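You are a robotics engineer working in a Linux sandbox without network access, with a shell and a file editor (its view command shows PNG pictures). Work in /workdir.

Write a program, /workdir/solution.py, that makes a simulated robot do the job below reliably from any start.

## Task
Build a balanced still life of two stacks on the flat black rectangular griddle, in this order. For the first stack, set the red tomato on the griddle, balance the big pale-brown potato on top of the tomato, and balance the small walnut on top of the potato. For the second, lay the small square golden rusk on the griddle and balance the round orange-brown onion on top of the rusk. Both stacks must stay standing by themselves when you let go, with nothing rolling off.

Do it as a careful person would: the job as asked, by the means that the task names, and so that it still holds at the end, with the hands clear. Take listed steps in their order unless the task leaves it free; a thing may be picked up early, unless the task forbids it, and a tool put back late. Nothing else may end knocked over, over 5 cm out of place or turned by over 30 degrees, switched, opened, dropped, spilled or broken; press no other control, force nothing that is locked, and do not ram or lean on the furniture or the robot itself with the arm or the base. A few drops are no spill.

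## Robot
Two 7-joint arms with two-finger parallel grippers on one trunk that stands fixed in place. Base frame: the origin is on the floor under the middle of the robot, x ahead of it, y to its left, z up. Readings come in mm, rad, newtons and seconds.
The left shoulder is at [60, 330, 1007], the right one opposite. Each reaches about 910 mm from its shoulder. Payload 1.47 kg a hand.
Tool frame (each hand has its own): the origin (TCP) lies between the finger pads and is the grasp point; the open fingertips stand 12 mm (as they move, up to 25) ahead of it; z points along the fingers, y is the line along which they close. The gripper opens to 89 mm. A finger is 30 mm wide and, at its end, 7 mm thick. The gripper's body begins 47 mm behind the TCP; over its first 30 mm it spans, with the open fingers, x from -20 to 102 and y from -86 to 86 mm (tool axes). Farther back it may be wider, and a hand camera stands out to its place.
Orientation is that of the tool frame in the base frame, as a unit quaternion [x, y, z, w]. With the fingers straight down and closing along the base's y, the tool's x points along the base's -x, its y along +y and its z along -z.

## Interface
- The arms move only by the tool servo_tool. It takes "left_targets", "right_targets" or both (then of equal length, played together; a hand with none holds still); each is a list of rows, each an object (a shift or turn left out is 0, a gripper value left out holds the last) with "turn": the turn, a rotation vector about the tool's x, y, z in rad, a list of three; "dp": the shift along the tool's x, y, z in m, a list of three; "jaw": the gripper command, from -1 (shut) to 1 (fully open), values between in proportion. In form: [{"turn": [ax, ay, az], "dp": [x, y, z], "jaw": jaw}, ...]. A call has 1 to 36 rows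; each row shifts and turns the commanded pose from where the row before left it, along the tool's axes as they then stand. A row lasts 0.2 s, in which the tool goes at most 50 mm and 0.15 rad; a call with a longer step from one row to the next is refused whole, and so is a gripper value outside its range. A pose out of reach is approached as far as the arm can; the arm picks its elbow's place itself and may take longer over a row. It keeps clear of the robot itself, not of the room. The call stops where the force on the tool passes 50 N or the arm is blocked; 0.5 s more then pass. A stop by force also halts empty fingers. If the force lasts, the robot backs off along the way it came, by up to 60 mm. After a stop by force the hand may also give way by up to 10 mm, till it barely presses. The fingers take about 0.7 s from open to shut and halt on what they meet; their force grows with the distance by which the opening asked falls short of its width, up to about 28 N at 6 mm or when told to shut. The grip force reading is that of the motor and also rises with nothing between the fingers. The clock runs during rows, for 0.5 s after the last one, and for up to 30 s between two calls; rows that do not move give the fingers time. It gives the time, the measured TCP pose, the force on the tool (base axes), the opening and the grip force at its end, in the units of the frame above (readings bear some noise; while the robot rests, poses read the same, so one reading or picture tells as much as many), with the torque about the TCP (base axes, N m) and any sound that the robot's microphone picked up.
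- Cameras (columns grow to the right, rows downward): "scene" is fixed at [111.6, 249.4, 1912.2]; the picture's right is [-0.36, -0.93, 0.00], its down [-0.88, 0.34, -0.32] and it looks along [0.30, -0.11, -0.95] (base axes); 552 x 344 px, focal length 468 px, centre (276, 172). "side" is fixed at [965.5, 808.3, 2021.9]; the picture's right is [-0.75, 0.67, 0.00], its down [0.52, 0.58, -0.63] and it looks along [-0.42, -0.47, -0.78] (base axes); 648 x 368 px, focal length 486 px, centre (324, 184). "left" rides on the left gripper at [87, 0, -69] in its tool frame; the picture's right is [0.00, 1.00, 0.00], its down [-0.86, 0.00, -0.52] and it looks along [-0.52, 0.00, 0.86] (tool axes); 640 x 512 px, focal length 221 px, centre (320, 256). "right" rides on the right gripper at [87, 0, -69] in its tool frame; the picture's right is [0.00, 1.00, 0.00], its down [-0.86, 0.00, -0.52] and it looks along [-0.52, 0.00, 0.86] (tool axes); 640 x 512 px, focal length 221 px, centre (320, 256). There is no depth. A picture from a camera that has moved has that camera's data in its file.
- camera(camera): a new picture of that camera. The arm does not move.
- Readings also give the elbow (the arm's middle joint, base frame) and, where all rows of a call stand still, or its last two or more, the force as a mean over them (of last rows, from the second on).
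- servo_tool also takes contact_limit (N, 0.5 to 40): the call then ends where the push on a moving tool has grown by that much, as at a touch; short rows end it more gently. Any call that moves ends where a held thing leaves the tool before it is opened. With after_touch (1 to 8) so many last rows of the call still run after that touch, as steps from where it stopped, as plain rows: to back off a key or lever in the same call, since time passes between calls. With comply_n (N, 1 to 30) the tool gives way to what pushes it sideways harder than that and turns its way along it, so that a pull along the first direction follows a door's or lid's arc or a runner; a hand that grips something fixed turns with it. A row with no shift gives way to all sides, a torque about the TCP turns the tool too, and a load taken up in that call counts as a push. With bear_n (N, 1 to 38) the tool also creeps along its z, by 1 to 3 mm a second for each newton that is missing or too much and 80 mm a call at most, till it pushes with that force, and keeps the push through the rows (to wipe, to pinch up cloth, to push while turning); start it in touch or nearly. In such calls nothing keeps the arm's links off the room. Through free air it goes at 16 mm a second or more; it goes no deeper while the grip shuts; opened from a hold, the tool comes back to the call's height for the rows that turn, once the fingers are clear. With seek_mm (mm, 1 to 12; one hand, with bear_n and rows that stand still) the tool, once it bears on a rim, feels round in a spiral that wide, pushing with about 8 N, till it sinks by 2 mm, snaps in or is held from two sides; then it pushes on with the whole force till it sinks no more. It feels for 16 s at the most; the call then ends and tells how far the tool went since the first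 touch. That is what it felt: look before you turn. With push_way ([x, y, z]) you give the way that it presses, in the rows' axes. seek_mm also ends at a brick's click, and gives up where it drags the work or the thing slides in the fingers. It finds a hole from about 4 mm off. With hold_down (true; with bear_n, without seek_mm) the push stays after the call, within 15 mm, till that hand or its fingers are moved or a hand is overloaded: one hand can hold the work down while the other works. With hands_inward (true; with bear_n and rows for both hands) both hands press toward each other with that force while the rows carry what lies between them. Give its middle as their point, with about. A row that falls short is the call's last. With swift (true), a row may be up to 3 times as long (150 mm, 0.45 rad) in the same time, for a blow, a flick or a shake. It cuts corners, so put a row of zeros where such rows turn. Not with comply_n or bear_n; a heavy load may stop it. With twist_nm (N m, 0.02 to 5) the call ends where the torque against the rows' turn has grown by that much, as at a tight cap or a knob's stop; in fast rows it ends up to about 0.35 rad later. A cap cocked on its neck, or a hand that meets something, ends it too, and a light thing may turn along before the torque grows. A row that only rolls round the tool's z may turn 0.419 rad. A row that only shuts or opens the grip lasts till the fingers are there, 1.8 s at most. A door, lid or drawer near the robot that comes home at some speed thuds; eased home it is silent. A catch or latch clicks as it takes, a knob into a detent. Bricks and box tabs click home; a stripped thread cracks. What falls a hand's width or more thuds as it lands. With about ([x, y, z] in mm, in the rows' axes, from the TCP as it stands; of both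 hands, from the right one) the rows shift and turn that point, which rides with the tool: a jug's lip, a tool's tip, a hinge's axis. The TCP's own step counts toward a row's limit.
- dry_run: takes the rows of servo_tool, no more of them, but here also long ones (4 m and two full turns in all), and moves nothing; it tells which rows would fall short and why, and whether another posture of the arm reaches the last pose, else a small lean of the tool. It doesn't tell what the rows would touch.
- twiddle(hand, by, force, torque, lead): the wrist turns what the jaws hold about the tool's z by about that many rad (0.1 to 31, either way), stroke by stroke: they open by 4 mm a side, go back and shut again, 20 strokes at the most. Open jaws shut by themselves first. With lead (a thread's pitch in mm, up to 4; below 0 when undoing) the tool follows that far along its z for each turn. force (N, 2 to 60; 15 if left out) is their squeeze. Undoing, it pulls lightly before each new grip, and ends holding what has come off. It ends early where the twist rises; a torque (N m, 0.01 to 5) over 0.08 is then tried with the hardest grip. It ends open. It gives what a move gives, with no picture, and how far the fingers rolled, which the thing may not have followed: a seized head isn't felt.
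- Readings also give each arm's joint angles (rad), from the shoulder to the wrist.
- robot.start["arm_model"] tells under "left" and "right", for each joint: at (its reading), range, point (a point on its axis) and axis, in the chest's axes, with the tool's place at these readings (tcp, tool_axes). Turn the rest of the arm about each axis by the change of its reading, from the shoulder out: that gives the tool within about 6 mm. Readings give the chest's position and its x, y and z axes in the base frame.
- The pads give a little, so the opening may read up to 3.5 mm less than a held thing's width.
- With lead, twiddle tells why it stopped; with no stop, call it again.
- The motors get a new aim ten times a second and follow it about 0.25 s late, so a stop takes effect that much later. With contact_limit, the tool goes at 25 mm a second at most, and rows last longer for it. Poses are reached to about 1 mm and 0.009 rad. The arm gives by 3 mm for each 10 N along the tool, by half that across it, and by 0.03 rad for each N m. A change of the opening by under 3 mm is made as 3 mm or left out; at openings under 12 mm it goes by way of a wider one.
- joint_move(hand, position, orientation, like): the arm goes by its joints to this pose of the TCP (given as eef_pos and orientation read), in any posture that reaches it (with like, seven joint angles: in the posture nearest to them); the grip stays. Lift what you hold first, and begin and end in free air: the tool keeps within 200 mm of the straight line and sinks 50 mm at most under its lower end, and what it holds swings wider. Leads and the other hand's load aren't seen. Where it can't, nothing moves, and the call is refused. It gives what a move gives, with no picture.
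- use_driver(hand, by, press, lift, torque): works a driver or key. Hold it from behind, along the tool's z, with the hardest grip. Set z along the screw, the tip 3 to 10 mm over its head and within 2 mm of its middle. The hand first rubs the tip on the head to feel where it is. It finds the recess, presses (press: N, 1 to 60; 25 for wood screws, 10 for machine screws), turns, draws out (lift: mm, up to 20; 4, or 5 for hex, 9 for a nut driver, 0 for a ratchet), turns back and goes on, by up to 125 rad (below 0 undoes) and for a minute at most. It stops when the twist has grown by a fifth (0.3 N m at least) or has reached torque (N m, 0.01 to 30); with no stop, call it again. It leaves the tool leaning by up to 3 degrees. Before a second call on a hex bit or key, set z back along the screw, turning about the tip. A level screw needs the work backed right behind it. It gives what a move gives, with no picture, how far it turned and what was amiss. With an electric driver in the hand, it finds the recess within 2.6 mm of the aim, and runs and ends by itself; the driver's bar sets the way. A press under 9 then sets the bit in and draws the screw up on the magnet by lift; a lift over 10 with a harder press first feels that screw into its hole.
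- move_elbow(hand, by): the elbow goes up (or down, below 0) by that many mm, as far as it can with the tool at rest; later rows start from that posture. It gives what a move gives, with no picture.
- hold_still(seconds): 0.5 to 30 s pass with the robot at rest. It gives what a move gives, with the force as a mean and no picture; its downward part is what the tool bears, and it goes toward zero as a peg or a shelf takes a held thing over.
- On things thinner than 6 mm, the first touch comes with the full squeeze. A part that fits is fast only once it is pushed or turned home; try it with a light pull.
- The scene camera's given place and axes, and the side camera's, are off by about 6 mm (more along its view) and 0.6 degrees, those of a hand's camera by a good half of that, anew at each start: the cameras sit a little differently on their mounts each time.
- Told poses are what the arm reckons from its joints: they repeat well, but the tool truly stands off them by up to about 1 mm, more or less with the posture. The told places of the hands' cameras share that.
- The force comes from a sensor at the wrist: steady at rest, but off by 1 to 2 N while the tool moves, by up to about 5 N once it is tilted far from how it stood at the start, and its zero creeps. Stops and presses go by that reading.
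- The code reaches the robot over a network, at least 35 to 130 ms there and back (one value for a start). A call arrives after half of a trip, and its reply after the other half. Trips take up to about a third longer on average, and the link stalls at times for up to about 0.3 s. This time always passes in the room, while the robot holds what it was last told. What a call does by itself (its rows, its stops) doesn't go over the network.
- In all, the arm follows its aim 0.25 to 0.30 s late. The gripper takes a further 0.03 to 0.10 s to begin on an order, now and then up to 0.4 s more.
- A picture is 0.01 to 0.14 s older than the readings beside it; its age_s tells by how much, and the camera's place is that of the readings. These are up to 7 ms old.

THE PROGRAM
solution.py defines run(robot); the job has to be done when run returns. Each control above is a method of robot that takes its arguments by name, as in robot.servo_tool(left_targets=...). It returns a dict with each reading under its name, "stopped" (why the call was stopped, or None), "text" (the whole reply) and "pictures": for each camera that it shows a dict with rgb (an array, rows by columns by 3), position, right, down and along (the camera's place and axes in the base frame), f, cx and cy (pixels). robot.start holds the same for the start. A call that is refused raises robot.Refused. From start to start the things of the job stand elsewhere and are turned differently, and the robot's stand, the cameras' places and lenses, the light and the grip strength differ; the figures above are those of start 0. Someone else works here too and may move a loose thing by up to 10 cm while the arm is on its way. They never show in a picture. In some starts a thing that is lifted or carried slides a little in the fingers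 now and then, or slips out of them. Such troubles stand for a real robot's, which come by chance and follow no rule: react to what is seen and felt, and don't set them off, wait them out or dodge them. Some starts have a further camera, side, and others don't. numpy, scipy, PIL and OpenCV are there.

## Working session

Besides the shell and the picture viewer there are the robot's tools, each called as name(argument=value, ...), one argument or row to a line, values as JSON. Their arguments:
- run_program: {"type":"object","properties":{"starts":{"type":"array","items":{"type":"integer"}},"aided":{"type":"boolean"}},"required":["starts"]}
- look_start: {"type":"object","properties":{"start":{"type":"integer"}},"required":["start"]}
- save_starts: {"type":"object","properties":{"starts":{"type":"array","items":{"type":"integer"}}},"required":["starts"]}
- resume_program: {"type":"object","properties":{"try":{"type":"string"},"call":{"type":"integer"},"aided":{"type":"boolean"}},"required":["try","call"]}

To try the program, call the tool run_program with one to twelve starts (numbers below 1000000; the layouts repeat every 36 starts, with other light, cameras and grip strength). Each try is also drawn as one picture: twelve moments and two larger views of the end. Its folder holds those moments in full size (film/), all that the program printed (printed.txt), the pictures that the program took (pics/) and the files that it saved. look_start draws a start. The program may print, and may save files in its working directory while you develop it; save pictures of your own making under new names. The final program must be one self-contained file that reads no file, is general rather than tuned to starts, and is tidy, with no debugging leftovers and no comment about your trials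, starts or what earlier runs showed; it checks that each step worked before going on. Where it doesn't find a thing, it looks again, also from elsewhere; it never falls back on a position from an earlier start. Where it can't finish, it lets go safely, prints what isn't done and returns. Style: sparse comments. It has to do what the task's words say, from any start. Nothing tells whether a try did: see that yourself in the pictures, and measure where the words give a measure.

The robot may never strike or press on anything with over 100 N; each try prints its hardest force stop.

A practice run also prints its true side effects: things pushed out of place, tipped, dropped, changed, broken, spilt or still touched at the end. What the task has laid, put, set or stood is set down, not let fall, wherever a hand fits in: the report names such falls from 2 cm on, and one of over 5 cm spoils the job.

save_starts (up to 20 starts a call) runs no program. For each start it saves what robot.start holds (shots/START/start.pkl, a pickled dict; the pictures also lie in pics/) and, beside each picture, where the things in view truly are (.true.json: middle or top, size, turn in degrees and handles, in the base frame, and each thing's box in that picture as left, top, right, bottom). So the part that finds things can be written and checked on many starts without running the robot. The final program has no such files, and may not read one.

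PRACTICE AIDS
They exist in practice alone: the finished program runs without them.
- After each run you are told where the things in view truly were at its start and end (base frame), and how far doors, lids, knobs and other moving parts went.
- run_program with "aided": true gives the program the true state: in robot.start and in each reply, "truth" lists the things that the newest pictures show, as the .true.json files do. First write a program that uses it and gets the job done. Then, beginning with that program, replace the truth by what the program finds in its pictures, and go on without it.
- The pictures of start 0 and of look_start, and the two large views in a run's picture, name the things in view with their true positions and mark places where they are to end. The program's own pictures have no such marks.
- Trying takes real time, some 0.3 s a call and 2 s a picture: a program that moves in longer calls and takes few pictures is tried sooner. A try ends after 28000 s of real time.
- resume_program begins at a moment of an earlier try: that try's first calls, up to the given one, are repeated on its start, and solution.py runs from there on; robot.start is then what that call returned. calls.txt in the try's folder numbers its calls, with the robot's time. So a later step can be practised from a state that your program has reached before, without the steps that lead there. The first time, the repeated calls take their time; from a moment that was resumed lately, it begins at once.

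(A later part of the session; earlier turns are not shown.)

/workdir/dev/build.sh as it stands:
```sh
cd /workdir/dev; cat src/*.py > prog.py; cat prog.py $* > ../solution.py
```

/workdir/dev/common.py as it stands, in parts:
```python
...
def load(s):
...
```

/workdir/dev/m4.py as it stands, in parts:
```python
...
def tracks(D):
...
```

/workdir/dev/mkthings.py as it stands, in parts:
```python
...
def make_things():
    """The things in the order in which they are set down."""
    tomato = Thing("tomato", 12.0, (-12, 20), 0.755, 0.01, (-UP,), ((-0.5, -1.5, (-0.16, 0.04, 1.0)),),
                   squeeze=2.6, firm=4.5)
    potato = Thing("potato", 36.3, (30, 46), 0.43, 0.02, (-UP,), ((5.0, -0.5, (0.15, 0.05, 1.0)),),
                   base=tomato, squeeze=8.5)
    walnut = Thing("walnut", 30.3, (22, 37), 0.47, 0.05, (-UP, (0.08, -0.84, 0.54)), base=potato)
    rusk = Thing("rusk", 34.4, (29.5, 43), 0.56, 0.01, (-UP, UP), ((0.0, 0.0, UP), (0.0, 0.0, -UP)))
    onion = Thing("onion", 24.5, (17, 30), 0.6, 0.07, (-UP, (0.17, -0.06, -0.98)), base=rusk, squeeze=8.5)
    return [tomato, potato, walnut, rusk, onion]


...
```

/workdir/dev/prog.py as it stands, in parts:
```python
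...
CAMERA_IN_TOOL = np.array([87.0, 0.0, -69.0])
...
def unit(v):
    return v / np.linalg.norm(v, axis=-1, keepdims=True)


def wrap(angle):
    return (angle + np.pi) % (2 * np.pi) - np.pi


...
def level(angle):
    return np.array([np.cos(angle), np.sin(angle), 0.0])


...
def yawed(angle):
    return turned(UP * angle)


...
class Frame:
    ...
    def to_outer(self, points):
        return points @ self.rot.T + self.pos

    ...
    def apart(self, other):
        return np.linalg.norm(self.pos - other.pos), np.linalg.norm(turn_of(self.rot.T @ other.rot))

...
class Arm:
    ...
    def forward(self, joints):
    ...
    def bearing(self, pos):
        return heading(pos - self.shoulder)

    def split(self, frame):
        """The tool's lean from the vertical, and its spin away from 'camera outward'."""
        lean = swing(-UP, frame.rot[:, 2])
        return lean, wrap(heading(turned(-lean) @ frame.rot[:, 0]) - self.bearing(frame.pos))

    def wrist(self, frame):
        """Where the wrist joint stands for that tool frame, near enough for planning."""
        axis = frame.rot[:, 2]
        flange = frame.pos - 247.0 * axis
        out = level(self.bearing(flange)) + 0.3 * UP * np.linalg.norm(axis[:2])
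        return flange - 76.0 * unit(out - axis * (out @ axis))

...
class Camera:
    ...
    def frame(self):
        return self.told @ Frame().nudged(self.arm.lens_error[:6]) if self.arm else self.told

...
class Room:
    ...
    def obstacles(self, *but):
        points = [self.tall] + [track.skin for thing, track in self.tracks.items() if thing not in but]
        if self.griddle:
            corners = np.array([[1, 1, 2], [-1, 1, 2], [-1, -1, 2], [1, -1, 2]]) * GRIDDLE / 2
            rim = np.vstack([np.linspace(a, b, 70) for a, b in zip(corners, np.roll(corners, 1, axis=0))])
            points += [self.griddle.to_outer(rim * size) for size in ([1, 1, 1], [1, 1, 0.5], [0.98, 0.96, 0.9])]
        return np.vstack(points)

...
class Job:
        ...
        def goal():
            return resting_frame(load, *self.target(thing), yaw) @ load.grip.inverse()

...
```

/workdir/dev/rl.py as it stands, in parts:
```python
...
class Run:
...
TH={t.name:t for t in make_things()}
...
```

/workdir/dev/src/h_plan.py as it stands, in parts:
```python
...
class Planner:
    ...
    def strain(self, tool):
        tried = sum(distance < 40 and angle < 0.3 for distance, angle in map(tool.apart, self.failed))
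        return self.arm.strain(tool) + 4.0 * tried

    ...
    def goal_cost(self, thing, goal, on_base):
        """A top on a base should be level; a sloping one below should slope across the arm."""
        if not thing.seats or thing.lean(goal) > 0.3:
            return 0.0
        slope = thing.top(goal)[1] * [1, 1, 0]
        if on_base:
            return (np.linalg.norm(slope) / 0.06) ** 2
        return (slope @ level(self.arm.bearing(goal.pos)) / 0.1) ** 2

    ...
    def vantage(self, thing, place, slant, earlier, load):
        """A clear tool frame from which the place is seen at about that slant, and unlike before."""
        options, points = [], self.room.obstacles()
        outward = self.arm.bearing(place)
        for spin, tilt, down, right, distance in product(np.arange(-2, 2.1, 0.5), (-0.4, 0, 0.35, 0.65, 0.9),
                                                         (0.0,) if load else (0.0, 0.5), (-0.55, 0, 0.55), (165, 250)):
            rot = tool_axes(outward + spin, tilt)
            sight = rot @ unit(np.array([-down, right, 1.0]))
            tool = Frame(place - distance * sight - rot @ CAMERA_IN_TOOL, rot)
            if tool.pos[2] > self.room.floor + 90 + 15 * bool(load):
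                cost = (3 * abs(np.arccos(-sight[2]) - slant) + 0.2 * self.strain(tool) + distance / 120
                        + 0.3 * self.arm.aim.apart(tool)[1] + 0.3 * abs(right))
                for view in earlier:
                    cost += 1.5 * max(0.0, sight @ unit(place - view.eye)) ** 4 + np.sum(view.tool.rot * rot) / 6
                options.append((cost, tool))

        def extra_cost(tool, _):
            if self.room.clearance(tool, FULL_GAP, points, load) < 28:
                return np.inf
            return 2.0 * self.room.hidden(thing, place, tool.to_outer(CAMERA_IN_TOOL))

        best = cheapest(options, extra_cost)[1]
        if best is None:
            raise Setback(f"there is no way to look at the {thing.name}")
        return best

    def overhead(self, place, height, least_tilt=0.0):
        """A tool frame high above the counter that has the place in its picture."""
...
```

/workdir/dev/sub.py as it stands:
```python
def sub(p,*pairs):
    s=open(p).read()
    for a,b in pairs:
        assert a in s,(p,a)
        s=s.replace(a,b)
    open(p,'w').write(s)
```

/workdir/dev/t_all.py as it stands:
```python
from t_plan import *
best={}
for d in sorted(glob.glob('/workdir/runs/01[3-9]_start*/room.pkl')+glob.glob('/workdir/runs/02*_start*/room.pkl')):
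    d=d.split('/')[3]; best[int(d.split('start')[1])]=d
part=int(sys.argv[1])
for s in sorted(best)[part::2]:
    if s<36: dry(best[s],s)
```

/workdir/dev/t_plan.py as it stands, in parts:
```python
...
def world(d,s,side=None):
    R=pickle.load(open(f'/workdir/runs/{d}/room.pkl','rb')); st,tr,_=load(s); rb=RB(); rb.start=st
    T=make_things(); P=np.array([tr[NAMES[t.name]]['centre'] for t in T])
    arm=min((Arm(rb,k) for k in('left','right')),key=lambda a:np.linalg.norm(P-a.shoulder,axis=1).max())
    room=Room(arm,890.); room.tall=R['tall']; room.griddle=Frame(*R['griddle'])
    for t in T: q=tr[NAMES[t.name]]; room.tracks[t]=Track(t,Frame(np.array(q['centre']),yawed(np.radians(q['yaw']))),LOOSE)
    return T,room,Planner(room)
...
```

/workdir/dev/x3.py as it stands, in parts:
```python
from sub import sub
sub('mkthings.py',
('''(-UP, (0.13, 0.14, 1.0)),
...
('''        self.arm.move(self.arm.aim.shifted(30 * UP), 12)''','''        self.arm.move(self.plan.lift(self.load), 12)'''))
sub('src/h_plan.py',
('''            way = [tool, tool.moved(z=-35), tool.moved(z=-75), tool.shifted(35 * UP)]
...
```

```bash
cd /workdir/dev; awk '$2>250 && $2<286' ../runs/020_start58/calls.txt; python - <<'E'
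from t_plan import *
T,room,plan=world('020_start58',22); arm=room.arm
r=Run('020_start58')
for n in list(range(44,52))+[53,54,55,59,60,61,65,66,67,68,69]:
    p=r.P[n]; F=Frame(p['pos'],p['R']); t,piv,ax=arm.forward(p['J']); print(n,int(p['clock']),p['J'],p['pos'].round(),'lean',arm.split(F)[0][:2],'spin %.2f'%arm.split(F)[1],'elb',piv[3].round(),'wr',piv[5].round(),int(np.linalg.norm(piv[5]-arm.shoulder)))
E
sed -n 54,87p ../runs/020_start58/log.txt | grep elbow
```

```text
150 250.3 s move_elbow
151 250.4 s camera
152 251.9 s servo_tool
153 254.3 s servo_tool
154 256.1 s move_elbow
155 258.6 s servo_tool
156 259.9 s move_elbow
157 261.1 s servo_tool
158 261.2 s camera
159 264.9 s servo_tool
160 267.6 s servo_tool
161 270.2 s servo_tool
162 271.3 s move_elbow
163 274.1 s servo_tool
164 275.1 s move_elbow
165 275.9 s servo_tool
166 276.9 s move_elbow
167 277.7 s servo_tool
168 279.6 s servo_tool
169 281.8 s servo_tool
170 284.5 s joint_move
44 226 [ 0.41 -0.19  0.1   2.06 -0.36  1.41 -1.16] [ 441.  210. 1037.] lean [ 0.39 -0.08] spin -1.45 elb [  54.  327. 1305.] wr [ 359.  156. 1276.] 438
45 232 [ 0.19  0.09 -0.04  1.71  0.15  1.71  0.38] [ 462.  232. 1037.] lean [-0.09  0.38] spin 0.48 elb [ 138.  317. 1294.] wr [ 485.  266. 1292.] 515
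46 237 [ 0.05 -0.38 -0.04  2.27  0.4   1.2   1.62] [ 442.  246. 1037.] lean [-0.39 -0.07] spin 1.96 elb [   1.  335. 1299.] wr [ 350.  331. 1263.] 387
47 241 [ 0.16 -0.62 -0.2   2.46  0.16  1.58  0.74] [ 288.  293. 1007.] lean [-0.28  0.29] spin 0.92 elb [ -66.  361. 1275.] wr [ 284.  362. 1256.] 336
48 250 [ 0.56 -1.06 -0.2   2.77 -0.55  1.56 -1.22] [267. 367. 982.] lean [ 0.39 -0.06] spin -1.91 elb [-130.  462. 1194.] wr [ 185.  308. 1220.] 247
49 261 [-1.35 -0.69 -0.29  2.58  0.3   1.67 -2.31] [138. 506. 996.] lean [-0.44 -0.48] spin -1.89 elb [  12.  190. 1265.] wr [  19.  538. 1223.] 302
50 287 [ 0.2   0.13  0.06  1.66 -0.01  1.76  0.01] [ 462.  225. 1038.] lean [0.1  0.38] spin -0.00 elb [ 146.  310. 1291.] wr [ 486.  220. 1295.] 525
51 293 [ 0.38 -0.39  0.11  2.27 -0.38  1.2  -1.64] [ 432.  216. 1040.] lean [ 0.31 -0.25] spin -1.96 elb [   0.  348. 1298.] wr [ 310.  186. 1265.] 387
53 310 [-0.09 -0.61 -0.01  2.45  0.24  1.62  0.64] [ 288.  294. 1008.] lean [-0.27  0.29] spin 0.92 elb [ -64.  319. 1278.] wr [ 285.  354. 1259.] 339
54 318 [ 0.49 -1.06 -0.15  2.78 -0.52  1.53 -1.26] [267. 368. 982.] lean [ 0.4  -0.06] spin -1.91 elb [-139.  445. 1196.] wr [ 183.  306. 1219.] 246
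55 329 [-1.33 -0.7  -0.31  2.58  0.29  1.66 -2.3 ] [137. 506. 997.] lean [-0.44 -0.49] spin -1.90 elb [   9.  188. 1264.] wr [  17.  537. 1223.] 302
59 377 [-0.1  -0.61 -0.01  2.45  0.24  1.62  0.63] [ 288.  294. 1008.] lean [-0.28  0.29] spin 0.92 elb [ -63.  318. 1278.] wr [ 286.  355. 1260.] 339
60 385 [ 0.48 -1.06 -0.15  2.78 -0.52  1.53 -1.27] [267. 369. 983.] lean [ 0.39 -0.07] spin -1.92 elb [-140.  444. 1195.] wr [ 182.  307. 1219.] 245
61 396 [-1.5  -0.67 -0.17  2.58  0.35  1.69 -2.38] [137. 507. 996.] lean [-0.43 -0.48] spin -1.90 elb [  41.  191. 1269.] wr [  25.  539. 1227.] 304
65 447 [-0.1  -0.61 -0.01  2.45  0.24  1.62  0.63] [ 288.  294. 1009.] lean [-0.28  0.29] spin 0.92 elb [ -63.  318. 1278.] wr [ 285.  355. 1260.] 339
66 455 [ 0.49 -1.06 -0.15  2.78 -0.52  1.53 -1.27] [267. 369. 983.] lean [ 0.4  -0.07] spin -1.92 elb [-140.  445. 1196.] wr [ 183.  306. 1218.] 245
67 466 [-1.32 -0.7  -0.3   2.58  0.29  1.66 -2.3 ] [138. 507. 997.] lean [-0.43 -0.48] spin -1.90 elb [   8.  189. 1264.] wr [  19.  538. 1225.] 303
68 482 [-1.33 -1.87  0.83  2.59  0.7   1.87  0.72] [277. 348. 990.] lean [0.45 0.06] spin 1.63 elb [ 27.  39. 956.] wr [ 250.  182. 1186.] 299
69 484 [-1.32 -1.96  0.91  2.68  0.79  1.87  0.68] [274. 363. 958.] lean [0.45 0.06] spin 1.56 elb [ 29.  45. 926.] wr [ 249.  197. 1154.] 274
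 592  324 elbow [-222.  414. 1050.] [  63.9 -244.9   79.9] tool [ 0.2 -0.2 -0.7] 0.005 1.7s None
 597  328 elbow [-112.  206. 1215.] [119.1 -20.9  46.9] tool [ 0.5 -0.2  0. ] 0.000 1.4s None
 614  338 elbow [128.  42. 972.] [-66.1  -9.8  30.1] tool [0.2 0.  0.1] 0.003 1.1s None
 619  342 elbow [ 27.  41. 944.] [0. 0. 0.] tool [-0.1  0.1  0. ] 0.003 1.0s None
 622  344 elbow [ 23.  51. 910.] [0. 0. 0.] tool [ 0.3 -0.9 -0.2] 0.003 1.0s None
 700  392 elbow [-223.  412. 1051.] [ 129.9 -300.8   86.9] tool [ 0.2 -0.4  0.4] 0.006 1.9s None
 706  395 elbow [ -36.  189. 1251.] [76.  -1.9 15.8] tool [ 0.4 -0.1  0.5] 0.003 1.2s None
 722  404 elbow [ 107.   69. 1142.] [-70.    0.9   8.9] tool [-0.1  0.   0.3] 0.003 1.2s None
 727  408 elbow [ 96.  35. 989.] [-47.1  -2.   21.8] tool [ 0.   0.  -0.1] 0.003 1.1s None
 734  412 elbow [ 32.  41. 941.] [0. 0. 0.] tool [0.  0.1 0. ] 0.002 0.9s None
 737  414 elbow [ 23.  51. 911.] [0. 0. 0.] tool [ 0.1 -0.2  0.4] 0.003 0.9s None
 814  461 elbow [-222.  413. 1051.] [  65.1 -245.    79.3] tool [ 0.4 -0.3 -0.7] 0.009 1.6s None
 819  465 elbow [-112.  207. 1217.] [116.7 -21.1  45. ] tool [ 0.6 -0.2 -0.1] 0.002 1.4s None
 838  476 elbow [ 122.   39. 1005.] [-86.2  -3.1  42.8] tool [-0.1  0.3  0.2] 0.003 1.2s None
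 842  480 elbow [ 29.  35. 981.] [0. 0. 0.] tool [0.  0.1 0. ] 0.002 0.9s None
 845  482 elbow [ 27.  39. 955.] [0. 0. 0.] tool [ 0.1 -0.1  0.2] 0.000 0.9s None
```

```bash
cd /workdir/dev; cat > t_wal.py <<'E'
from rl import *
import sys
np.set_printoptions(precision=1)
W=TH['walnut']; Pt=TH['potato']
for d in sorted(glob.glob('/workdir/runs/01[5-9]*/pics.pkl')+glob.glob('/workdir/runs/02*/pics.pkl')):
    P=pickle.load(open(d,'rb')); pot=None; out=None
    for n,p in enumerate(P):
        s=p.get('study')
        if s and s[0]=='potato': pot=Frame(s[1],s[2])
        T={t['name']:t for t in p['truth'] or []}
        if p['held']=='walnut' and p['tag']=='stack' and 'walnut' in T and 'potato' in T: rel=(T,p,pot)
        if s and s[0]=='walnut' and s[1][2]>985 and 'potato' in T and P[n-5]['held']=='walnut' or (s and s[0]=='walnut' and s[1][2]>985 and 'potato' in T and P[n-3]['held']=='walnut'):
            T0,p0,pot0=rel
            def r(T): return yawed(-np.radians(T['potato']['yaw']))@(np.array(T['walnut']['centre'])-T['potato']['centre'])
            Y=yawed(-np.radians(T['potato']['yaw']))
            print(d[14:25].ljust(11),'rel',r(T0),'->',r(T),'d',(r(T)-r(T0))[:2],'dyaw %4d wyaw %4d'%(T['walnut']['yaw']-T0['walnut']['yaw'],np.degrees(wrap(np.radians(T['walnut']['yaw']-T['potato']['yaw'])))),'wt %2d>%2d'%(T0['walnut']['tilt'],T['walnut']['tilt']),'wup',100*(Y@s[2][:,2])[:2],'pup',100*(Y@pot0.rot[:,2])[:2],'tool y',(Y@p0['R'][:,1])[:2],'z',(Y@p0['R'][:,2])[:2],'dpot',(Y@(np.array(T['potato']['centre'])-T0['potato']['centre']))[:2])
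E
python t_wal.py
```

```text
017_start13 rel [ 1.  -1.7 37. ] -> [ 3.  -5.2 36. ] d [ 2.  -3.5] dyaw    3 wyaw  124 wt  4> 9 wup [-0.6 -8.7] pup [-15.3  -6.1] tool y [0.8 0.6] z [0.1 0. ] dpot [0. 0.]
018_start17 rel [ 0.5 -0.9 35. ] -> [ 1.5 -2.6 34. ] d [ 1.  -1.7] dyaw   -2 wyaw -143 wt 121>115 wup [-49.6  78.1] pup [-15.3  -5.1] tool y [-0.7  0.7] z [-0.  0.] dpot [-0.9 -0.5]
018_start23 rel [ 2.1 -3.7 38. ] -> [ 3.3 -7.1 36. ] d [ 1.2 -3.4] dyaw   -4 wyaw -123 wt  4>11 wup [ 14.2 -17.3] pup [-10.3  -9. ] tool y [ 0.9 -0.4] z [-0.   0.1] dpot [-1.   0.3]
019_start15 rel [ 1.2 -0.7 37. ] -> [ 3.5 -5.3 37. ] d [ 2.3 -4.6] dyaw   -1 wyaw -105 wt  3>11 wup [  5.3 -11. ] pup [-13.9  -6.8] tool y [-0.7 -0.7] z [ 0.3 -0.3] dpot [0. 0.]
019_start2/ rel [-0. -1. 38.] -> [-0. -5. 36.] d [-0. -4.] dyaw    2 wyaw  153 wt  7> 7 wup [-4.1  1. ] pup [-15.6  -0.3] tool y [ 0.8 -0.6] z [-0.2 -0.3] dpot [0. 0.]
019_start24 rel [ 1.7  1.5 37. ] -> [ 1.7  1.5 37. ] d [ 0. -0.] dyaw    0 wyaw  -31 wt  4> 3 wup [-2.2  7. ] pup [-15.8   0.1] tool y [-0.9  0.4] z [0.1 0.2] dpot [0. 0.]
019_start25 rel [ 1.5 -2.8 37. ] -> [ 3. -7. 37.] d [ 1.5 -4.2] dyaw    1 wyaw -175 wt  4> 9 wup [ 4.4 -7.8] pup [-15.   -3.1] tool y [ 1. -0.] z [-0.  -0.2] dpot [0. 0.]
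019_start27 rel [ 1.7  1.  38. ] -> [ 2.4 -2.1 37. ] d [ 0.6 -3.1] dyaw   -1 wyaw   -2 wt  3> 9 wup [ 6.2 -6.2] pup [-15.4  -3.8] tool y [-1.   0.1] z [0.  0.3] dpot [ 0.5 -0.9]
019_start28 rel [ 2.4 -2.1 37. ] -> [ 3.6 -6.  36. ] d [ 1.2 -3.9] dyaw    0 wyaw   34 wt  2> 9 wup [ -0.9 -15.9] pup [-14.4  -5.3] tool y [0.9 0.5] z [-0.2  0.4] dpot [0. 0.]
019_start4/ rel [ 2.3 -1.9 38. ] -> [ 3.3 -5.4 37. ] d [ 1.  -3.5] dyaw    1 wyaw  -38 wt  3>12 wup [7.3 1.4] pup [-13.1  -9.3] tool y [-0.5 -0.8] z [-0.1  0. ] dpot [-0.6 -0.8]
019_start8/ rel [ 1.5 -1.7 37. ] -> [ 1.  -3.9 36. ] d [-0.4 -2.2] dyaw    2 wyaw  -69 wt  4> 9 wup [ 3.7 -2.3] pup [-15.3  -4.4] tool y [ 0.3 -1. ] z [0.4 0.1] dpot [0. 0.]
020_start31 rel [ 3.5 -0.7 37. ] -> [ 4.2 -5.7 36. ] d [ 0.7 -4.9] dyaw    0 wyaw    0 wt  3>13 wup [  8.7 -12.1] pup [-9.5 -9.9] tool y [-1.  0.] z [-0.   0.3] dpot [0. 0.]
020_start32 rel [ 1.4 -0.4 38. ] -> [ 0.2 -4.5 37. ] d [-1.2 -4.1] dyaw   -2 wyaw  -15 wt  9>10 wup [  4.2 -13.6] pup [-14.6  -6.5] tool y [-0.9  0.3] z [0.1 0.2] dpot [0. 0.]
020_start33 rel [ 1.1 -1.7 38. ] -> [ 2.5 -7.8 36. ] d [ 1.5 -6.1] dyaw   -2 wyaw -130 wt  5> 9 wup [ 3.4 -7.6] pup [-15.   -4.3] tool y [-0.7 -0.7] z [ 0.4 -0.5] dpot [0. 0.]
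020_start34 rel [ 2.3 -5.6 38. ] -> [ 3.4 -7.3 36. ] d [ 1.1 -1.7] dyaw    8 wyaw -167 wt 10> 9 wup [-0.4  2.5] pup [-15.9  -5.9] tool y [1. 0.] z [ 0.2 -0.2] dpot [0. 0.]
020_start35 rel [ 2.1 -4.  37. ] -> [  4.2 -12.9  35. ] d [ 2.2 -9. ] dyaw    1 wyaw   47 wt  2>10 wup [ 1.7 -1.9] pup [-15.2  -5.6] tool y [1.  0.2] z [-0.   0.4] dpot [0. 0.]
020_start42 rel [ 1.4 -1.4 37. ] -> [ 2.1 -4.9 37. ] d [ 0.7 -3.5] dyaw    0 wyaw  -90 wt  1>10 wup [ 1.  -0.7] pup [-14.7  -7.5] tool y [-0. -1.] z [ 0.8 -0. ] dpot [0. 0.]
020_start57 rel [ 2.5 -1.4 37. ] -> [ 3.6 -5.2 36. ] d [ 1.1 -3.8] dyaw    1 wyaw -160 wt  5>11 wup [-15.1  -7.6] pup [-15.1  -5.2] tool y [-1.  -0.3] z [ 0.1 -0.5] dpot [ 1.2 -0.7]
020_start58 rel [ 1.9  0.5 37. ] -> [ 2.4 -1.4 37. ] d [ 0.5 -1.9] dyaw   -1 wyaw  -89 wt  1> 7 wup [ 0.4 -8.9] pup [-16.6  -1.4] tool y [-1.  -0.2] z [-0.  0.] dpot [0. 0.]
```

```bash
cd /workdir/runs; for t in potato onion; do for f in 018*/log.txt 019*/log.txt 020*/log.txt; do grep -A12 "release $t REL" $f | grep "$t.*REL" | head -2 | sed 's/.*REL//' | tr '\n' '>' ; echo " $f"; done | grep yaw; echo; done
```

```text
 [-3.  -0.9 45. ] yaw -17 tilt 9/8> [-3.   0.1 46. ] yaw -17 tilt 9/7> 018_start17/log.txt
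 [-1.4 -0.  46. ] yaw -27 tilt 7/7> [-1.4 -0.  46. ] yaw -27 tilt 9/7> 018_start18/log.txt
 [-0.8 -0.5 46. ] yaw -42 tilt 8/7> [-0.3 -1.4 46. ] yaw -40 tilt 8/7> 018_start23/log.txt
 [-0.1 -3.2 44. ] yaw 35 tilt 180/7> [57.1 11.  -1. ] yaw 157 tilt 167/16> 018_start30/log.txt
 [ 0.  0. 46.] yaw -43 tilt 8/7> [ 0.  0. 46.] yaw -43 tilt 8/7> 019_start15/log.txt
 [-0.9  0.3 45. ] yaw -20 tilt 7/7> [-0.9  0.3 46. ] yaw -20 tilt 9/7> 019_start2/log.txt
 [-1.   0.1 46. ] yaw -18 tilt 9/7> [-0.9  1.1 46. ] yaw -20 tilt 9/7> 019_start24/log.txt
 [-0.3  1.  46. ] yaw -31 tilt 8/7> [-0.3  1.  46. ] yaw -31 tilt 9/7> 019_start25/log.txt
 [-1. -0. 45.] yaw -29 tilt 9/7> [-1. -0. 46.] yaw -29 tilt 9/7> 019_start27/log.txt
 [ 1.  1. 46.] yaw -29 tilt 10/7> [ 2.  1. 46.] yaw -29 tilt 8/7> 019_start28/log.txt
 [ 0.  0. 46.] yaw -49 tilt 10/7> [ 1.  1. 46.] yaw -49 tilt 9/7> 019_start4/log.txt
 [-0.3 -1.  46. ] yaw -29 tilt 4/7> [-2.2 -0.4 46. ] yaw -29 tilt 9/7> 019_start8/log.txt
 [ 0. -1. 47.] yaw -45 tilt 10/7> [ 1. -2. 46.] yaw -44 tilt 8/7> 020_start31/log.txt
 [-1.9  1.2 46. ] yaw -36 tilt 10/7> [-3.7  2.5 45. ] yaw -36 tilt 9/7> 020_start32/log.txt
 [-2.  -0.1 46. ] yaw -27 tilt 10/7> [-1.1  0.9 46. ] yaw -29 tilt 9/7> 020_start33/log.txt
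 [ 2.   0.1 47. ] yaw -27 tilt 10/7> [-1.1  0.9 46. ] yaw -27 tilt 9/7> 020_start34/log.txt
 [-0.8  0.6 45. ] yaw -36 tilt 7/7> [-2.2  0.4 46. ] yaw -36 tilt 9/7> 020_start35/log.txt
 [ 0.  0. 46.] yaw -38 tilt 10/7> [ 0.  0. 46.] yaw -38 tilt 8/7> 020_start42/log.txt
 [-0.3 -1.  46. ] yaw -31 tilt 7/7> [-1.2 -0.7 46. ] yaw -31 tilt 9/7> 020_start57/log.txt
 [-1.  0. 45.] yaw -15 tilt 9/7> [-2.  0. 46.] yaw -15 tilt 9/7> 020_start58/log.txt

 [-0.9 -0.5 42. ] yaw 62 tilt 17/0> [-0.9 -0.5 42. ] yaw 60 tilt 16/0> 018_start17/log.txt
 [ 0.  0. 42.] yaw -178 tilt 11/180> [ 0.  0. 42.] yaw -178 tilt 11/180> 018_start18/log.txt
 [-2.2  2.  42. ] yaw -73 tilt 17/180> [-1.5  1.4 42. ] yaw -75 tilt 16/180> 018_start19/log.txt
 [ 0.4 -1.4 42. ] yaw 45 tilt 12/0> [-2.9 -3.  42. ] yaw 45 tilt 16/0> 018_start20/log.txt
 [ 0.  0. 42.] yaw 121 tilt 14/0> [ 1.7 -1.  42. ] yaw 119 tilt 16/0> 018_start22/log.txt
 [ 0.2 -2.2 42. ] yaw -103 tilt 12/180> [-0.7 -2.7 42. ] yaw -103 tilt 11/180> 018_start23/log.txt
 [ 1.4 -0.  42. ] yaw -147 tilt 15/0> [ 1.4  1.4 42. ] yaw -148 tilt 16/0> 018_start26/log.txt
 [ 1.   1.7 42. ] yaw -119 tilt 16/0> [ 1.   1.7 42. ] yaw -119 tilt 16/0> 018_start30/log.txt
 [ 1.9 -0.5 42. ] yaw 90 tilt 12/0> [ 2.2  0.5 42. ] yaw 91 tilt 11/0> 019_start15/log.txt
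 [ 1.7 -1.5 42. ] yaw 150 tilt 17/0> [ 1.9 -0.5 42. ] yaw 150 tilt 16/0> 019_start2/log.txt
 [ 0.7  1.2 42. ] yaw 150 tilt 14/0> [ 1.5 -1.7 42. ] yaw 150 tilt 16/0> 019_start24/log.txt
 [-0.5  1.9 42. ] yaw -75 tilt 17/0> [-0.2  1.  42. ] yaw -75 tilt 16/0> 019_start25/log.txt
 [ 1.7  2.6 42. ] yaw -104 tilt 15/0> [ 0.8  2.9 42. ] yaw -104 tilt 16/0> 019_start27/log.txt
 [-1.2  0.7 42. ] yaw -29 tilt 17/0> [-1.  -0.3 42. ] yaw -27 tilt 16/0> 019_start28/log.txt
 [ 1.  1. 43.] yaw -137 tilt 20/0> [ 0. -1. 42.] yaw -137 tilt 16/0> 019_start4/log.txt
 [-1.  -0.1 42. ] yaw -13 tilt 16/180> [-1.  -0.1 42. ] yaw -13 tilt 16/180> 019_start8/log.txt
 [-1.2 -1.9 42. ] yaw 117 tilt 16/0> [-1.2 -1.9 42. ] yaw 119 tilt 16/0> 020_start31/log.txt
 [ 1.7  1.  42. ] yaw 121 tilt 18/0> [ 1.7  1.  42. ] yaw 121 tilt 16/0> 020_start32/log.txt
 [-1. -1. 43.] yaw -29 tilt 19/0> [ 0. -1. 42.] yaw -29 tilt 16/0> 020_start33/log.txt
 [ 0.5 -0.9 42. ] yaw 165 tilt 16/0> [ 1.4 -0.4 42. ] yaw 165 tilt 16/0> 020_start34/log.txt
 [-0.9  0.5 42. ] yaw 31 tilt 11/0> [ 0.5  0.9 42. ] yaw 29 tilt 11/0> 020_start35/log.txt
 [-0.5 -1.9 42. ] yaw 45 tilt 15/0> [-0.5 -1.9 42. ] yaw 45 tilt 16/0> 020_start42/log.txt
 [ 2.2 -2.1 42. ] yaw 91 tilt 16/0> [ 2.2 -2.1 42. ] yaw 90 tilt 16/0> 020_start57/log.txt
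 [-3.   0.1 42. ] yaw 77 tilt 18/0> [-1.  0. 42.] yaw 77 tilt 16/0> 020_start58/log.txt
```

```bash
cd /workdir/dev; grep -n "0.15, 0.05" mkthings.py; cat > t_van.py <<'E'
from t_plan import *
class V: pass
def van(d,s):
    T,room,plan=world(d,s); arm=room.arm; out=[]
    arm.aim=plan.overhead(room.griddle.pos,300)
    for t in T[:3]:
        P=room.tracks[t].frame.pos; vs=[]; o=[]
        for k in range(4):
            F=plan.vantage(t,P,.7,vs,None); v=V(); v.tool=F; v.eye=F.to_outer(CAMERA_IN_TOOL); vs.append(v); arm.aim=F
            sp=arm.wrist(F)-arm.shoulder; o.append('%d/%d'%(sp@level(arm.bearing(P)),np.linalg.norm(sp)))
        S=np.array([unit(P-v.eye) for v in vs[:3]]); out.append(t.name[0]+' '+' '.join(o)+' det %.2f'%abs(np.linalg.det(S)))
    print(s,' | '.join(out),flush=True)
for d in ('020_start58','020_start31','020_start35','020_start34','020_start32','019_start28','019_start24','020_start42'): van(d,int(d.split('start')[1])%36)
E
python t_van.py 2>&1 | tail -8; python - <<'E'
from sub import sub
sub('mkthings.py',('(5.0, -0.5, (0.15, 0.05, 1.0))','(6.0, -5.0, (0.18, -0.11, 0.98))'))
sub('src/h_plan.py',('distance < 40 and angle < 0.3','distance < 90 and angle < 0.3'),
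('''                cost = (3 * abs(np.arccos(-sight[2]) - slant) + 0.2 * self.strain(tool) + distance / 120
                        + 0.3 * self.arm.aim.apart(tool)[1] + 0.3 * abs(right))
''','''                cramped = max(0.0, 170 - (self.arm.wrist(tool) - self.arm.shoulder) @ level(outward))
                cost = (3 * abs(np.arccos(-sight[2]) - slant) + 0.2 * self.strain(tool) + distance / 120
                        + 0.3 * self.arm.aim.apart(tool)[1] + 0.3 * abs(right) + cramped / 45)
'''))
E
python mkthings.py; sh build.sh drv.py; python t_van.py
```

```text
76:    potato = Thing("potato", 36.3, (30, 46), 0.43, 0.02, (-UP,), ((5.0, -0.5, (0.15, 0.05, 1.0)),),
22 t 221/340 151/283 143/270 231/339 det 0.64 | p 242/356 171/296 164/284 225/334 det 0.64 | w 224/337 101/238 7/301 224/337 det 0.79
31 t 239/352 221/330 115/249 115/249 det 0.52 | p 289/378 216/351 116/254 164/277 det 0.64 | w 95/236 218/333 114/269 227/332 det 0.69
35 t 292/401 367/449 208/321 293/379 det 0.72 | p 292/381 220/353 119/256 167/279 det 0.64 | w 309/378 452/525 359/443 421/486 det 0.60
34 t 223/350 224/325 128/256 289/375 det 0.48 | p 276/392 351/438 192/313 278/368 det 0.72 | w 108/263 276/367 108/263 237/354 det 0.63
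32 t 256/372 256/372 111/249 159/272 det 0.72 | p 324/406 203/336 307/394 166/298 det 0.52 | w 192/300 142/265 230/334 98/237 det 0.45
28 t 199/326 171/292 78/236 182/305 det 0.55 | p 276/380 202/343 150/270 102/248 det 0.69 | w 217/333 95/236 113/268 217/333 det 0.69
24 t 231/346 213/324 107/246 107/246 det 0.52 | p 310/395 190/328 293/384 153/291 det 0.52 | w 98/237 220/335 142/265 230/334 det 0.72
6 t 208/332 180/297 87/238 139/276 det 0.55 | p 281/377 113/273 146/267 243/340 det 0.82 | w 218/334 149/277 115/269 3/302 det 0.54
22 t 221/340 204/318 193/305 143/270 det 0.16 | p 241/343 225/334 164/284 171/296 det 0.54 | w 195/327 224/337 120/271 101/238 det 0.24
31 t 239/352 221/330 168/292 160/280 det 0.26 | p 289/378 216/351 177/301 164/277 det 0.66 | w 227/332 148/276 148/276 227/332 det 0.00
35 t 292/401 367/449 208/321 293/379 det 0.72 | p 292/381 220/353 180/303 167/279 det 0.66 | w 309/378 452/525 314/389 359/443 det 0.57
34 t 223/350 224/325 174/288 289/375 det 0.45 | p 276/392 351/438 192/313 278/368 det 0.72 | w 193/330 276/367 162/292 278/395 det 0.55
32 t 256/372 256/372 173/296 159/272 det 0.63 | p 297/380 251/373 347/424 166/298 det 0.52 | w 230/334 203/313 142/265 151/278 det 0.47
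28 t 199/326 171/292 171/292 221/327 det 0.19 | p 276/380 202/343 204/316 197/305 det 0.46 | w 229/362 217/333 113/268 209/312 det 0.33
24 t 231/346 213/324 160/288 152/275 det 0.26 | p 310/395 190/328 293/384 185/290 det 0.52 | w 203/314 230/334 142/265 142/265 det 0.47
6 t 208/332 180/297 180/297 139/276 det 0.19 | p 281/377 200/313 183/406 193/302 det 0.59 | w 218/334 149/277 211/313 125/325 det 0.12
```

```bash
cd /workdir/dev; python - <<'E'
from sub import sub
sub('src/h_plan.py',('max(0.0, 170 - (self','max(0.0, 115 - (self'),('cramped / 45','cramped / 25'))
E
sh build.sh drv.py; python t_van.py; (python t_all.py 0 > /tmp/a0 2>&1 & python t_all.py 1 > /tmp/a1 2>&1; wait); cat /tmp/a0 /tmp/a1 | sort -n | sed 's/ z[^|]*//g' | cut -d'|' -f1-3
```

```text
22 t 221/340 151/283 143/270 231/339 det 0.64 | p 242/356 171/296 164/284 225/334 det 0.64 | w 224/337 120/271 101/238 101/238 det 0.69
31 t 239/352 221/330 115/249 115/249 det 0.52 | p 289/378 216/351 116/254 164/277 det 0.64 | w 148/276 227/332 114/269 148/276 det 0.64
35 t 292/401 367/449 208/321 293/379 det 0.72 | p 292/381 220/353 119/256 167/279 det 0.64 | w 309/378 452/525 359/443 421/486 det 0.60
34 t 223/350 224/325 128/256 289/375 det 0.48 | p 276/392 351/438 192/313 278/368 det 0.72 | w 193/330 276/367 108/263 108/263 det 0.66
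32 t 256/372 256/372 111/249 159/272 det 0.72 | p 324/406 203/336 307/394 166/298 det 0.52 | w 192/300 142/265 230/334 151/278 det 0.45
28 t 199/326 171/292 120/259 130/272 det 0.50 | p 285/380 117/275 150/270 247/344 det 0.82 | w 217/333 113/268 95/236 244/369 det 0.69
24 t 231/346 213/324 107/246 202/311 det 0.52 | p 310/395 190/328 293/384 153/291 det 0.52 | w 151/278 230/334 142/265 142/265 det 0.66
6 t 208/332 180/297 139/276 130/264 det 0.34 | p 270/364 198/340 146/267 146/267 det 0.68 | w 218/334 149/277 115/269 115/269 det 0.54
0 t d9.3 w45 sp79>4 t0 cl21 c0.2| p d13.4 w58 sp-44>123 t0 cl13 c2.3| w d5.7 w36 sp-82>-4 t-17 cl16 c0.6
1 t d9.3 w44 sp-52>25 t0 cl34 c0.4| p d13.4 w58 sp-44>114 t0 cl28 c2.2| w d5.7 w34 sp-103>-34 t-17 cl19 c0.7
2 t d9.3 w49 sp26>-56 t0 cl12 c0.4| p d13.4 w58 sp83>-47 t0 cl28 c1.3| w d5.7 w36 sp-104>-10 t-17 cl14 c0.7
3 t d9.3 w44 sp-69>29 t0 cl35 c0.4| p d13.4 w58 sp54>118 t0 cl40 c2.0| w d5.7 w36 sp-76>-25 t-17 cl30 c0.6
4 t d9.3 w49 sp-46>-71 t0 cl32 c0.3| p d13.4 w58 sp44>128 t0 cl40 c2.2| w d5.7 w34 sp-116>-31 t-17 cl20 c0.7
5 t d9.3 w44 sp-29>28 t0 cl31 c0.3| p d13.4 w58 sp-40>117 t0 cl27 c2.2| w d5.7 w36 sp-79>-27 t-17 cl17 c0.6
6 t d9.3 w44 sp-104>33 t14 cl32 c0.8| p d13.4 w58 sp-10>122 t0 cl31 c2.3| w d4.1 w36 sp83>54 t51 cl21 c1.6
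7 t d9.3 w44 sp-16>30 t0 cl37 c0.3| p d13.4 w58 sp54>-60 t0 cl40 c1.4| w d5.7 w36 sp-76>-8 t-17 cl29 c0.6
8 t d9.3 w48 sp16>86 t0 cl20 c0.7| p d13.4 w58 sp-1>126 t0 cl27 c2.3| w d4.1 w36 sp89>43 t51 cl18 c1.6
9 t d9.3 w44 sp-51>28 t0 cl34 c0.4| p d13.4 w58 sp53>-62 t0 cl40 c1.4| w d5.7 w36 sp-79>-10 t-17 cl23 c0.6
10 t d9.3 w44 sp47>32 t0 cl28 c0.1| p d13.4 w58 sp-37>121 t0 cl40 c2.3| w d5.7 w36 sp-85>-6 t-17 cl13 c0.6
11 t d9.3 w44 sp133>31 t14 cl31 c0.7| p d13.4 w58 sp12>120 t0 cl33 c2.1| w d5.0 w36 sp86>31 t25 cl4 c0.9
12 t d9.3 w44 sp-51>27 t0 cl31 c0.3| p d13.4 w58 sp-59>-63 t0 cl27 c1.2| w d5.7 w34 sp-100>-33 t-17 cl21 c0.7
13 t d9.3 w44 sp134>37 t14 cl35 c0.7| p d13.4 w58 sp-64>-53 t0 cl18 c1.2| w d5.0 w36 sp87>27 t34 cl19 c1.1
14 t d9.3 w45 sp72>16 t0 cl14 c0.1| p d13.4 w58 sp42>125 t0 cl40 c2.2| w d9.0 w34 sp-112>-24 t0 cl15 c0.3
15 t d9.3 w44 sp-76>28 t0 cl22 c0.3| p d13.4 w58 sp42>-62 t0 cl19 c1.5| w d5.0 w34 sp-33>-11 t25 cl11 c0.7
16 t d9.3 w45 sp-12>0 t0 cl14 c0.1| p d13.4 w58 sp39>119 t0 cl40 c2.1| w d5.0 w36 sp86>30 t25 cl7 c0.9
17 t d9.3 w44 sp-10>37 t0 cl22 c0.2| p d13.4 w58 sp47>-53 t0 cl40 c1.3| w d5.0 w36 sp89>13 t25 cl17 c1.0
18 t d9.3 w44 sp7>28 t0 cl31 c0.2| p d13.4 w58 sp-48>-62 t0 cl23 c1.2| w d5.0 w36 sp87>18 t25 cl8 c1.0
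19 t d9.3 w45 sp-123>7 t14 cl20 c0.7| p d13.4 w58 sp52>126 t0 cl40 c2.1| w d4.1 w36 sp90>43 t51 cl18 c1.7
20 t d9.3 w46 sp24>-5 t0 cl17 c0.2| p d13.4 w58 sp-82>-47 t0 cl40 c1.1| w d5.0 w34 sp-33>-11 t34 cl15 c0.9
21 t d9.3 w48 sp-59>-77 t0 cl29 c0.5| p d13.4 w58 sp133>-38 t0 cl15 c1.4| w d4.1 w36 sp89>58 t51 cl17 c1.6
22 t d9.3 w45 sp-63>7 t0 cl21 c0.2| p d13.4 w58 sp39>-52 t0 cl40 c1.3| w d5.0 w36 sp85>23 t34 cl6 c1.1
23 t d9.3 w44 sp-18>37 t-17 cl24 c0.7| p d13.4 w58 sp-4>-52 t0 cl23 c1.1| w d5.0 w36 sp89>28 t25 cl9 c0.9
24 t d9.3 w44 sp-29>28 t0 cl34 c0.3| p d13.4 w58 sp10>-62 t0 cl30 c1.3| w d5.7 w36 sp-79>-27 t-17 cl26 c0.6
25 t d9.3 w49 sp52>-44 t0 cl16 c0.4| p d13.4 w58 sp-125>-45 t0 cl40 c1.3| w d5.7 w36 sp-77>-25 t-17 cl28 c0.6
26 t d9.3 w44 sp-36>33 t0 cl34 c0.3| p d13.4 w58 sp-85>-57 t0 cl28 c1.2| w d5.7 w36 sp-102>-36 t-17 cl18 c0.6
27 t d9.3 w49 sp11>-59 t0 cl15 c0.5| p d13.4 w58 sp7>-40 t0 cl37 c1.1| w d5.7 w36 sp-92>-35 t-17 cl20 c0.6
28 t d9.3 w44 sp133>37 t14 cl23 c0.7| p d13.4 w58 sp40>-53 t0 cl39 c1.3| w d5.0 w36 sp88>12 t25 cl8 c1.0
29 t d9.3 w44 sp21>41 t0 cl26 c0.1| p d13.4 w58! sp16>-49 t0 cl4 c1.3| w d5.0 w34 sp-32>-13 t25 cl17 c0.7
30 t d9.3 w48 sp17>79 t0 cl21 c0.6| p d13.4 w58 sp54>118 t0 cl40 c2.0| w d5.7 w36 sp-77>-25 t-17 cl26 c0.6
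31 t d9.3 w44 sp-40>25 t0 cl28 c0.3| p d13.4 w58 sp-57>114 t0 cl25 c2.1| w d5.7 w36 sp-85>-29 t-17 cl16 c0.6
32 t d9.3 w49 sp66>-46 t0 cl10 c0.4| p d13.4 w58 sp-126>-47 t0 cl40 c1.3| w d5.7 w36 sp-69>-31 t-17 cl24 c0.6
33 t d9.3 w44 sp-46>37 t0 cl27 c0.3| p d9.0 w66 sp92>-85 t51 cl5 c2.6| w d4.1 w36 sp89>43 t51 cl17 c1.6
34 t d9.3 w48 sp-88>-79 t0 cl28 c0.5| p d13.4 w58 sp-23>-40 t0 cl13 c1.1| w d5.7 w36 sp-92>-18 t-17 cl22 c0.7
35 t d9.3 w48 sp0>81 t0 cl21 c0.6| p d13.4 w58 sp-82>-59 t0 cl40 c1.2| w d5.0 w34 sp-33>-8 t25 cl15 c0.7
```

```bash
cd /workdir/dev; python - <<'E'
from sub import sub
sub('src/h_plan.py',('"""A top on a base should be level; a sloping one below should slope across the arm."""','"""A top on a base should be level; a slope below should let the next thing be held from either side."""'),
('level(self.arm.bearing(goal.pos)) / 0.1','level(self.arm.bearing(goal.pos) - 0.5) / 0.1'))
E
sh build.sh drv.py; (python t_all.py 0 > /tmp/a0 2>&1 & python t_all.py 1 > /tmp/a1 2>&1; wait); cat /tmp/a0 /tmp/a1 | sort -n | sed 's/ z[^|]*//g' | cut -d'|' -f1-3
```

```text
0 t d9.3 w44 sp-70>4 t0 cl18 c0.2| p d13.4 w58 sp-44>-86 t0 cl13 c1.4| w d5.7 w36 sp-82>-35 t-17 cl16 c0.6
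1 t d9.3 w44 sp-52>10 t0 cl34 c0.2| p d13.4 w58 sp-44>99 t0 cl28 c2.0| w d5.7 w34 sp-103>-34 t-17 cl19 c0.7
2 t d9.3 w49 sp26>78 t0 cl12 c0.6| p d13.4 w58 sp83>87 t0 cl28 c1.5| w d5.7 w36 sp-104>-27 t-17 cl14 c0.7
3 t d9.3 w44 sp-69>0 t0 cl35 c0.3| p d13.4 w58 sp54>88 t0 cl40 c1.6| w d5.7 w36 sp-76>-25 t-17 cl30 c0.6
4 t d9.3 w48 sp-66>58 t0 cl22 c0.6| p d13.4 w58 sp44>-82 t0 cl40 c1.6| w d5.7 w34 sp-116>-15 t-17 cl20 c0.7
5 t d9.3 w44 sp-29>13 t0 cl31 c0.2| p d13.4 w58 sp-40>102 t0 cl27 c2.0| w d5.7 w36 sp-79>-27 t-17 cl17 c0.6
6 t d9.3 w44 sp-104>3 t14 cl32 c0.7| p d13.4 w58 sp-10>92 t0 cl31 c1.8| w d4.1 w36 sp83>54 t51 cl21 c1.6
7 t d9.3 w44 sp-16>0 t0 cl37 c0.1| p d13.4 w58 sp54>-90 t0 cl40 c1.7| w d5.7 w36 sp-76>-8 t-17 cl29 c0.6
8 t d9.3 w48 sp16>56 t0 cl20 c0.3| p d13.4 w58 sp-1>95 t0 cl27 c1.8| w d4.1 w36 sp89>42 t51 cl18 c1.5
9 t d9.3 w44 sp-51>13 t0 cl34 c0.2| p d13.4 w58 sp53>-77 t0 cl40 c1.6| w d5.7 w36 sp-79>-10 t-17 cl23 c0.6
10 t d9.3 w44 sp47>2 t0 cl28 c0.1| p d13.4 w58 sp-37>91 t0 cl40 c1.8| w d5.7 w36 sp-85>-6 t-17 cl13 c0.6
11 t d9.3 w44 sp133>16 t14 cl31 c0.7| p d13.4 w58 sp12>105 t0 cl33 c1.9| w d5.0 w36 sp86>31 t25 cl4 c0.9
12 t d9.3 w44 sp-51>12 t0 cl31 c0.2| p d13.4 w58 sp-59>-78 t0 cl27 c1.3| w d5.7 w34 sp-100>-33 t-17 cl21 c0.7
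13 t d9.3 w44 sp134>6 t14 cl35 c0.7| p d13.4 w58 sp-64>-84 t0 cl18 c1.4| w d5.0 w36 sp87>27 t34 cl19 c1.1
14 t d9.3 w45 sp72>-13 t0 cl14 c0.2| p d13.4 w58 sp42>95 t0 cl40 c1.7| w d9.0 w34 sp-112>-23 t0 cl15 c0.3
15 t d9.3 w44 sp-76>13 t0 cl22 c0.2| p d13.4 w58 sp42>-77 t0 cl19 c1.7| w d5.0 w34 sp-33>-11 t25 cl11 c0.7
16 t d9.3 w45 sp-12>-14 t0 cl14 c0.1| p d13.4 w58 sp39>104 t0 cl40 c1.8| w d5.0 w36 sp86>30 t25 cl7 c0.9
17 t d9.3 w44 sp-10>7 t0 cl22 c0.1| p d13.4 w58 sp47>-83 t0 cl40 c1.6| w d5.7 w36 sp-80>-6 t-17 cl15 c0.6
18 t d9.3 w44 sp7>13 t0 cl31 c0.0| p d13.4 w58 sp-48>-77 t0 cl23 c1.3| w d5.0 w36 sp87>18 t25 cl8 c1.0
19 t d9.3 w44 sp-93>7 t14 cl33 c0.7| p d13.4 w58 sp52>96 t0 cl40 c1.7| w d4.1 w36 sp90>59 t51 cl18 c1.8
20 t d9.3 w46 sp24>-36 t0 cl17 c0.3| p d13.4 w58 sp-82>-77 t0 cl40 c1.3| w d5.0 w34 sp-33>-11 t34 cl15 c0.9
21 t d9.3 w48 sp-59>57 t0 cl29 c0.6| p d13.4 w58 sp-46>-83 t0 cl15 c1.4| w d4.1 w36 sp89>59 t51 cl17 c1.8
22 t d9.3 w45 sp-63>-22 t0 cl21 c0.1| p d13.4 w58 sp39>-83 t0 cl40 c1.6| w d5.0 w36 sp85>23 t34 cl6 c1.1
23 t d9.3 w44 sp-18>7 t-17 cl24 c0.6| p d13.4 w58 sp-4>-82 t0 cl23 c1.5| w d5.0 w36 sp89>28 t25 cl9 c0.9
24 t d9.3 w44 sp-29>13 t0 cl34 c0.2| p d13.4 w58 sp10>-77 t0 cl30 c1.4| w d5.7 w36 sp-79>-27 t-17 cl26 c0.6
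25 t d9.3 w48 sp12>50 t0 cl14 c0.3| p d13.4 w58 sp54>-91 t0 cl40 c1.7| w d5.7 w36 sp-77>-9 t-17 cl28 c0.6
26 t d9.3 w44 sp-36>3 t0 cl34 c0.1| p d13.4 w58 sp-85>-87 t0 cl28 c1.4| w d5.7 w36 sp-102>-36 t-17 cl18 c0.7
27 t d9.3 w49 sp11>75 t0 cl15 c0.5| p d13.4 w58 sp7>94 t0 cl37 c1.8| w d5.7 w36 sp-92>-18 t-17 cl20 c0.6
28 t d9.3 w44 sp133>7 t14 cl23 c0.7| p d13.4 w58 sp40>-83 t0 cl39 c1.6| w d5.0 w36 sp88>12 t25 cl8 c1.0
29 t d9.3 w44 sp21>11 t0 cl26 c0.1| p d13.4 w58! sp16>-79 t0 cl4 c1.6| w d5.0 w34 sp-32>-13 t25 cl17 c0.7
30 t d9.3 w48 sp17>49 t0 cl21 c0.3| p d13.4 w58 sp54>88 t0 cl40 c1.6| w d5.7 w36 sp-77>-25 t-17 cl26 c0.6
31 t d9.3 w44 sp-40>10 t0 cl28 c0.2| p d13.4 w58 sp-57>99 t0 cl25 c2.0| w d5.7 w36 sp-85>-29 t-17 cl16 c0.6
32 t d9.3 w49 sp66>88 t0 cl10 c0.6| p d13.4 w58 sp53>-92 t0 cl40 c1.8| w d5.7 w36 sp-69>-15 t-17 cl24 c0.5
33 t d9.3 w44 sp-46>7 t0 cl27 c0.2| p d9.0 w66 sp92>-115 t51 cl5 c3.1| w d4.1 w36 sp89>42 t51 cl17 c1.5
34 t d9.3 w48 sp-88>55 t0 cl28 c0.6| p d13.4 w58 sp-23>94 t0 cl13 c1.8| w d5.7 w36 sp-92>-34 t-17 cl22 c0.7
35 t d9.3 w48 sp0>51 t0 cl21 c0.3| p d13.4 w58 sp-82>-89 t0 cl40 c1.5| w d5.0 w34 sp-33>-8 t25 cl15 c0.7
```

```bash
cd /workdir/dev; grep "grasp" ../runs/020_start33/log.txt ../runs/015_start29/log.txt| cut -c1-170; cat > t_tl.py <<'E'
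from t_plan import *
ims=[]
for d in sys.argv[1:]:
    T,room,plan=world(d,int(d.split('start')[1])%36)
    im=np.full((450,450,3),40,np.uint8); f=lambda p:(int(225-(p[1]-room.griddle.pos[1])/2),int(225-(p[0]-room.griddle.pos[0])/2))
    P=room.obstacles(); P=P[np.argsort(P[:,2])]
    for p in P:
        c=cv2.applyColorMap(np.uint8([[np.clip((p[2]-890)*1.2,0,255)]]),cv2.COLORMAP_JET)[0,0]; cv2.circle(im,f(p),2,tuple(map(int,c)),-1)
    for t in T: cv2.putText(im,t.name[0],f(room.tracks[t].frame.pos),0,.5,(255,255,255))
    cv2.circle(im,f(room.arm.shoulder),5,(255,255,255)); cv2.putText(im,d,(5,15),0,.5,(255,255,255)); ims.append(im)
while len(ims)%3: ims.append(ims[0]*0)
cv2.imwrite('v.png',np.vstack([np.hstack(ims[k:k+3]) for k in range(0,len(ims),3)]))
E
python t_tl.py 020_start33 015_start29 020_start58 020_start31 020_start32 020_start35
```

```text
../runs/020_start33/log.txt: 228  118 grasp tomato spin -47 tilt 0 roll 0 spare 16 hold (0, 0) turn 0 of 0 flat [438.8 235.  894.5]
../runs/020_start33/log.txt: 364  189 grasp potato spin 90 tilt 51 roll 0 spare 16 hold (0, 0) turn 0 of 0 flat [442.  235.1 938.9]
../runs/020_start33/log.txt: 521  277 grasp walnut spin 86 tilt 34 roll 0 spare 16 hold (0, 0) turn 0 of 1 flat [440.9 235.4 983.4]
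../runs/020_start33/log.txt: 639  341 grasp rusk spin -112 tilt 0 roll 0 spare 16 hold (0, 0) turn 0 of 0 flat [618.8 235.  894.5]
../runs/020_start33/log.txt: 818  424 grasp onion spin 4 tilt 34 roll 0 spare 16 hold (0, 0) turn 0 of 0 flat [618.6 236.3 919.9]
../runs/015_start29/log.txt: 164   89 grasp tomato spin 20 tilt 0 spare 16 flat [ 511.1 -107.4  893.3]
../runs/015_start29/log.txt: 292  151 grasp potato spin 17 tilt -34 spare 16 flat [ 510.  -106.8  937.1]
../runs/015_start29/log.txt: 432  218 grasp walnut spin -31 tilt 25 spare 16 flat [ 510.9 -107.2  982.3]
```

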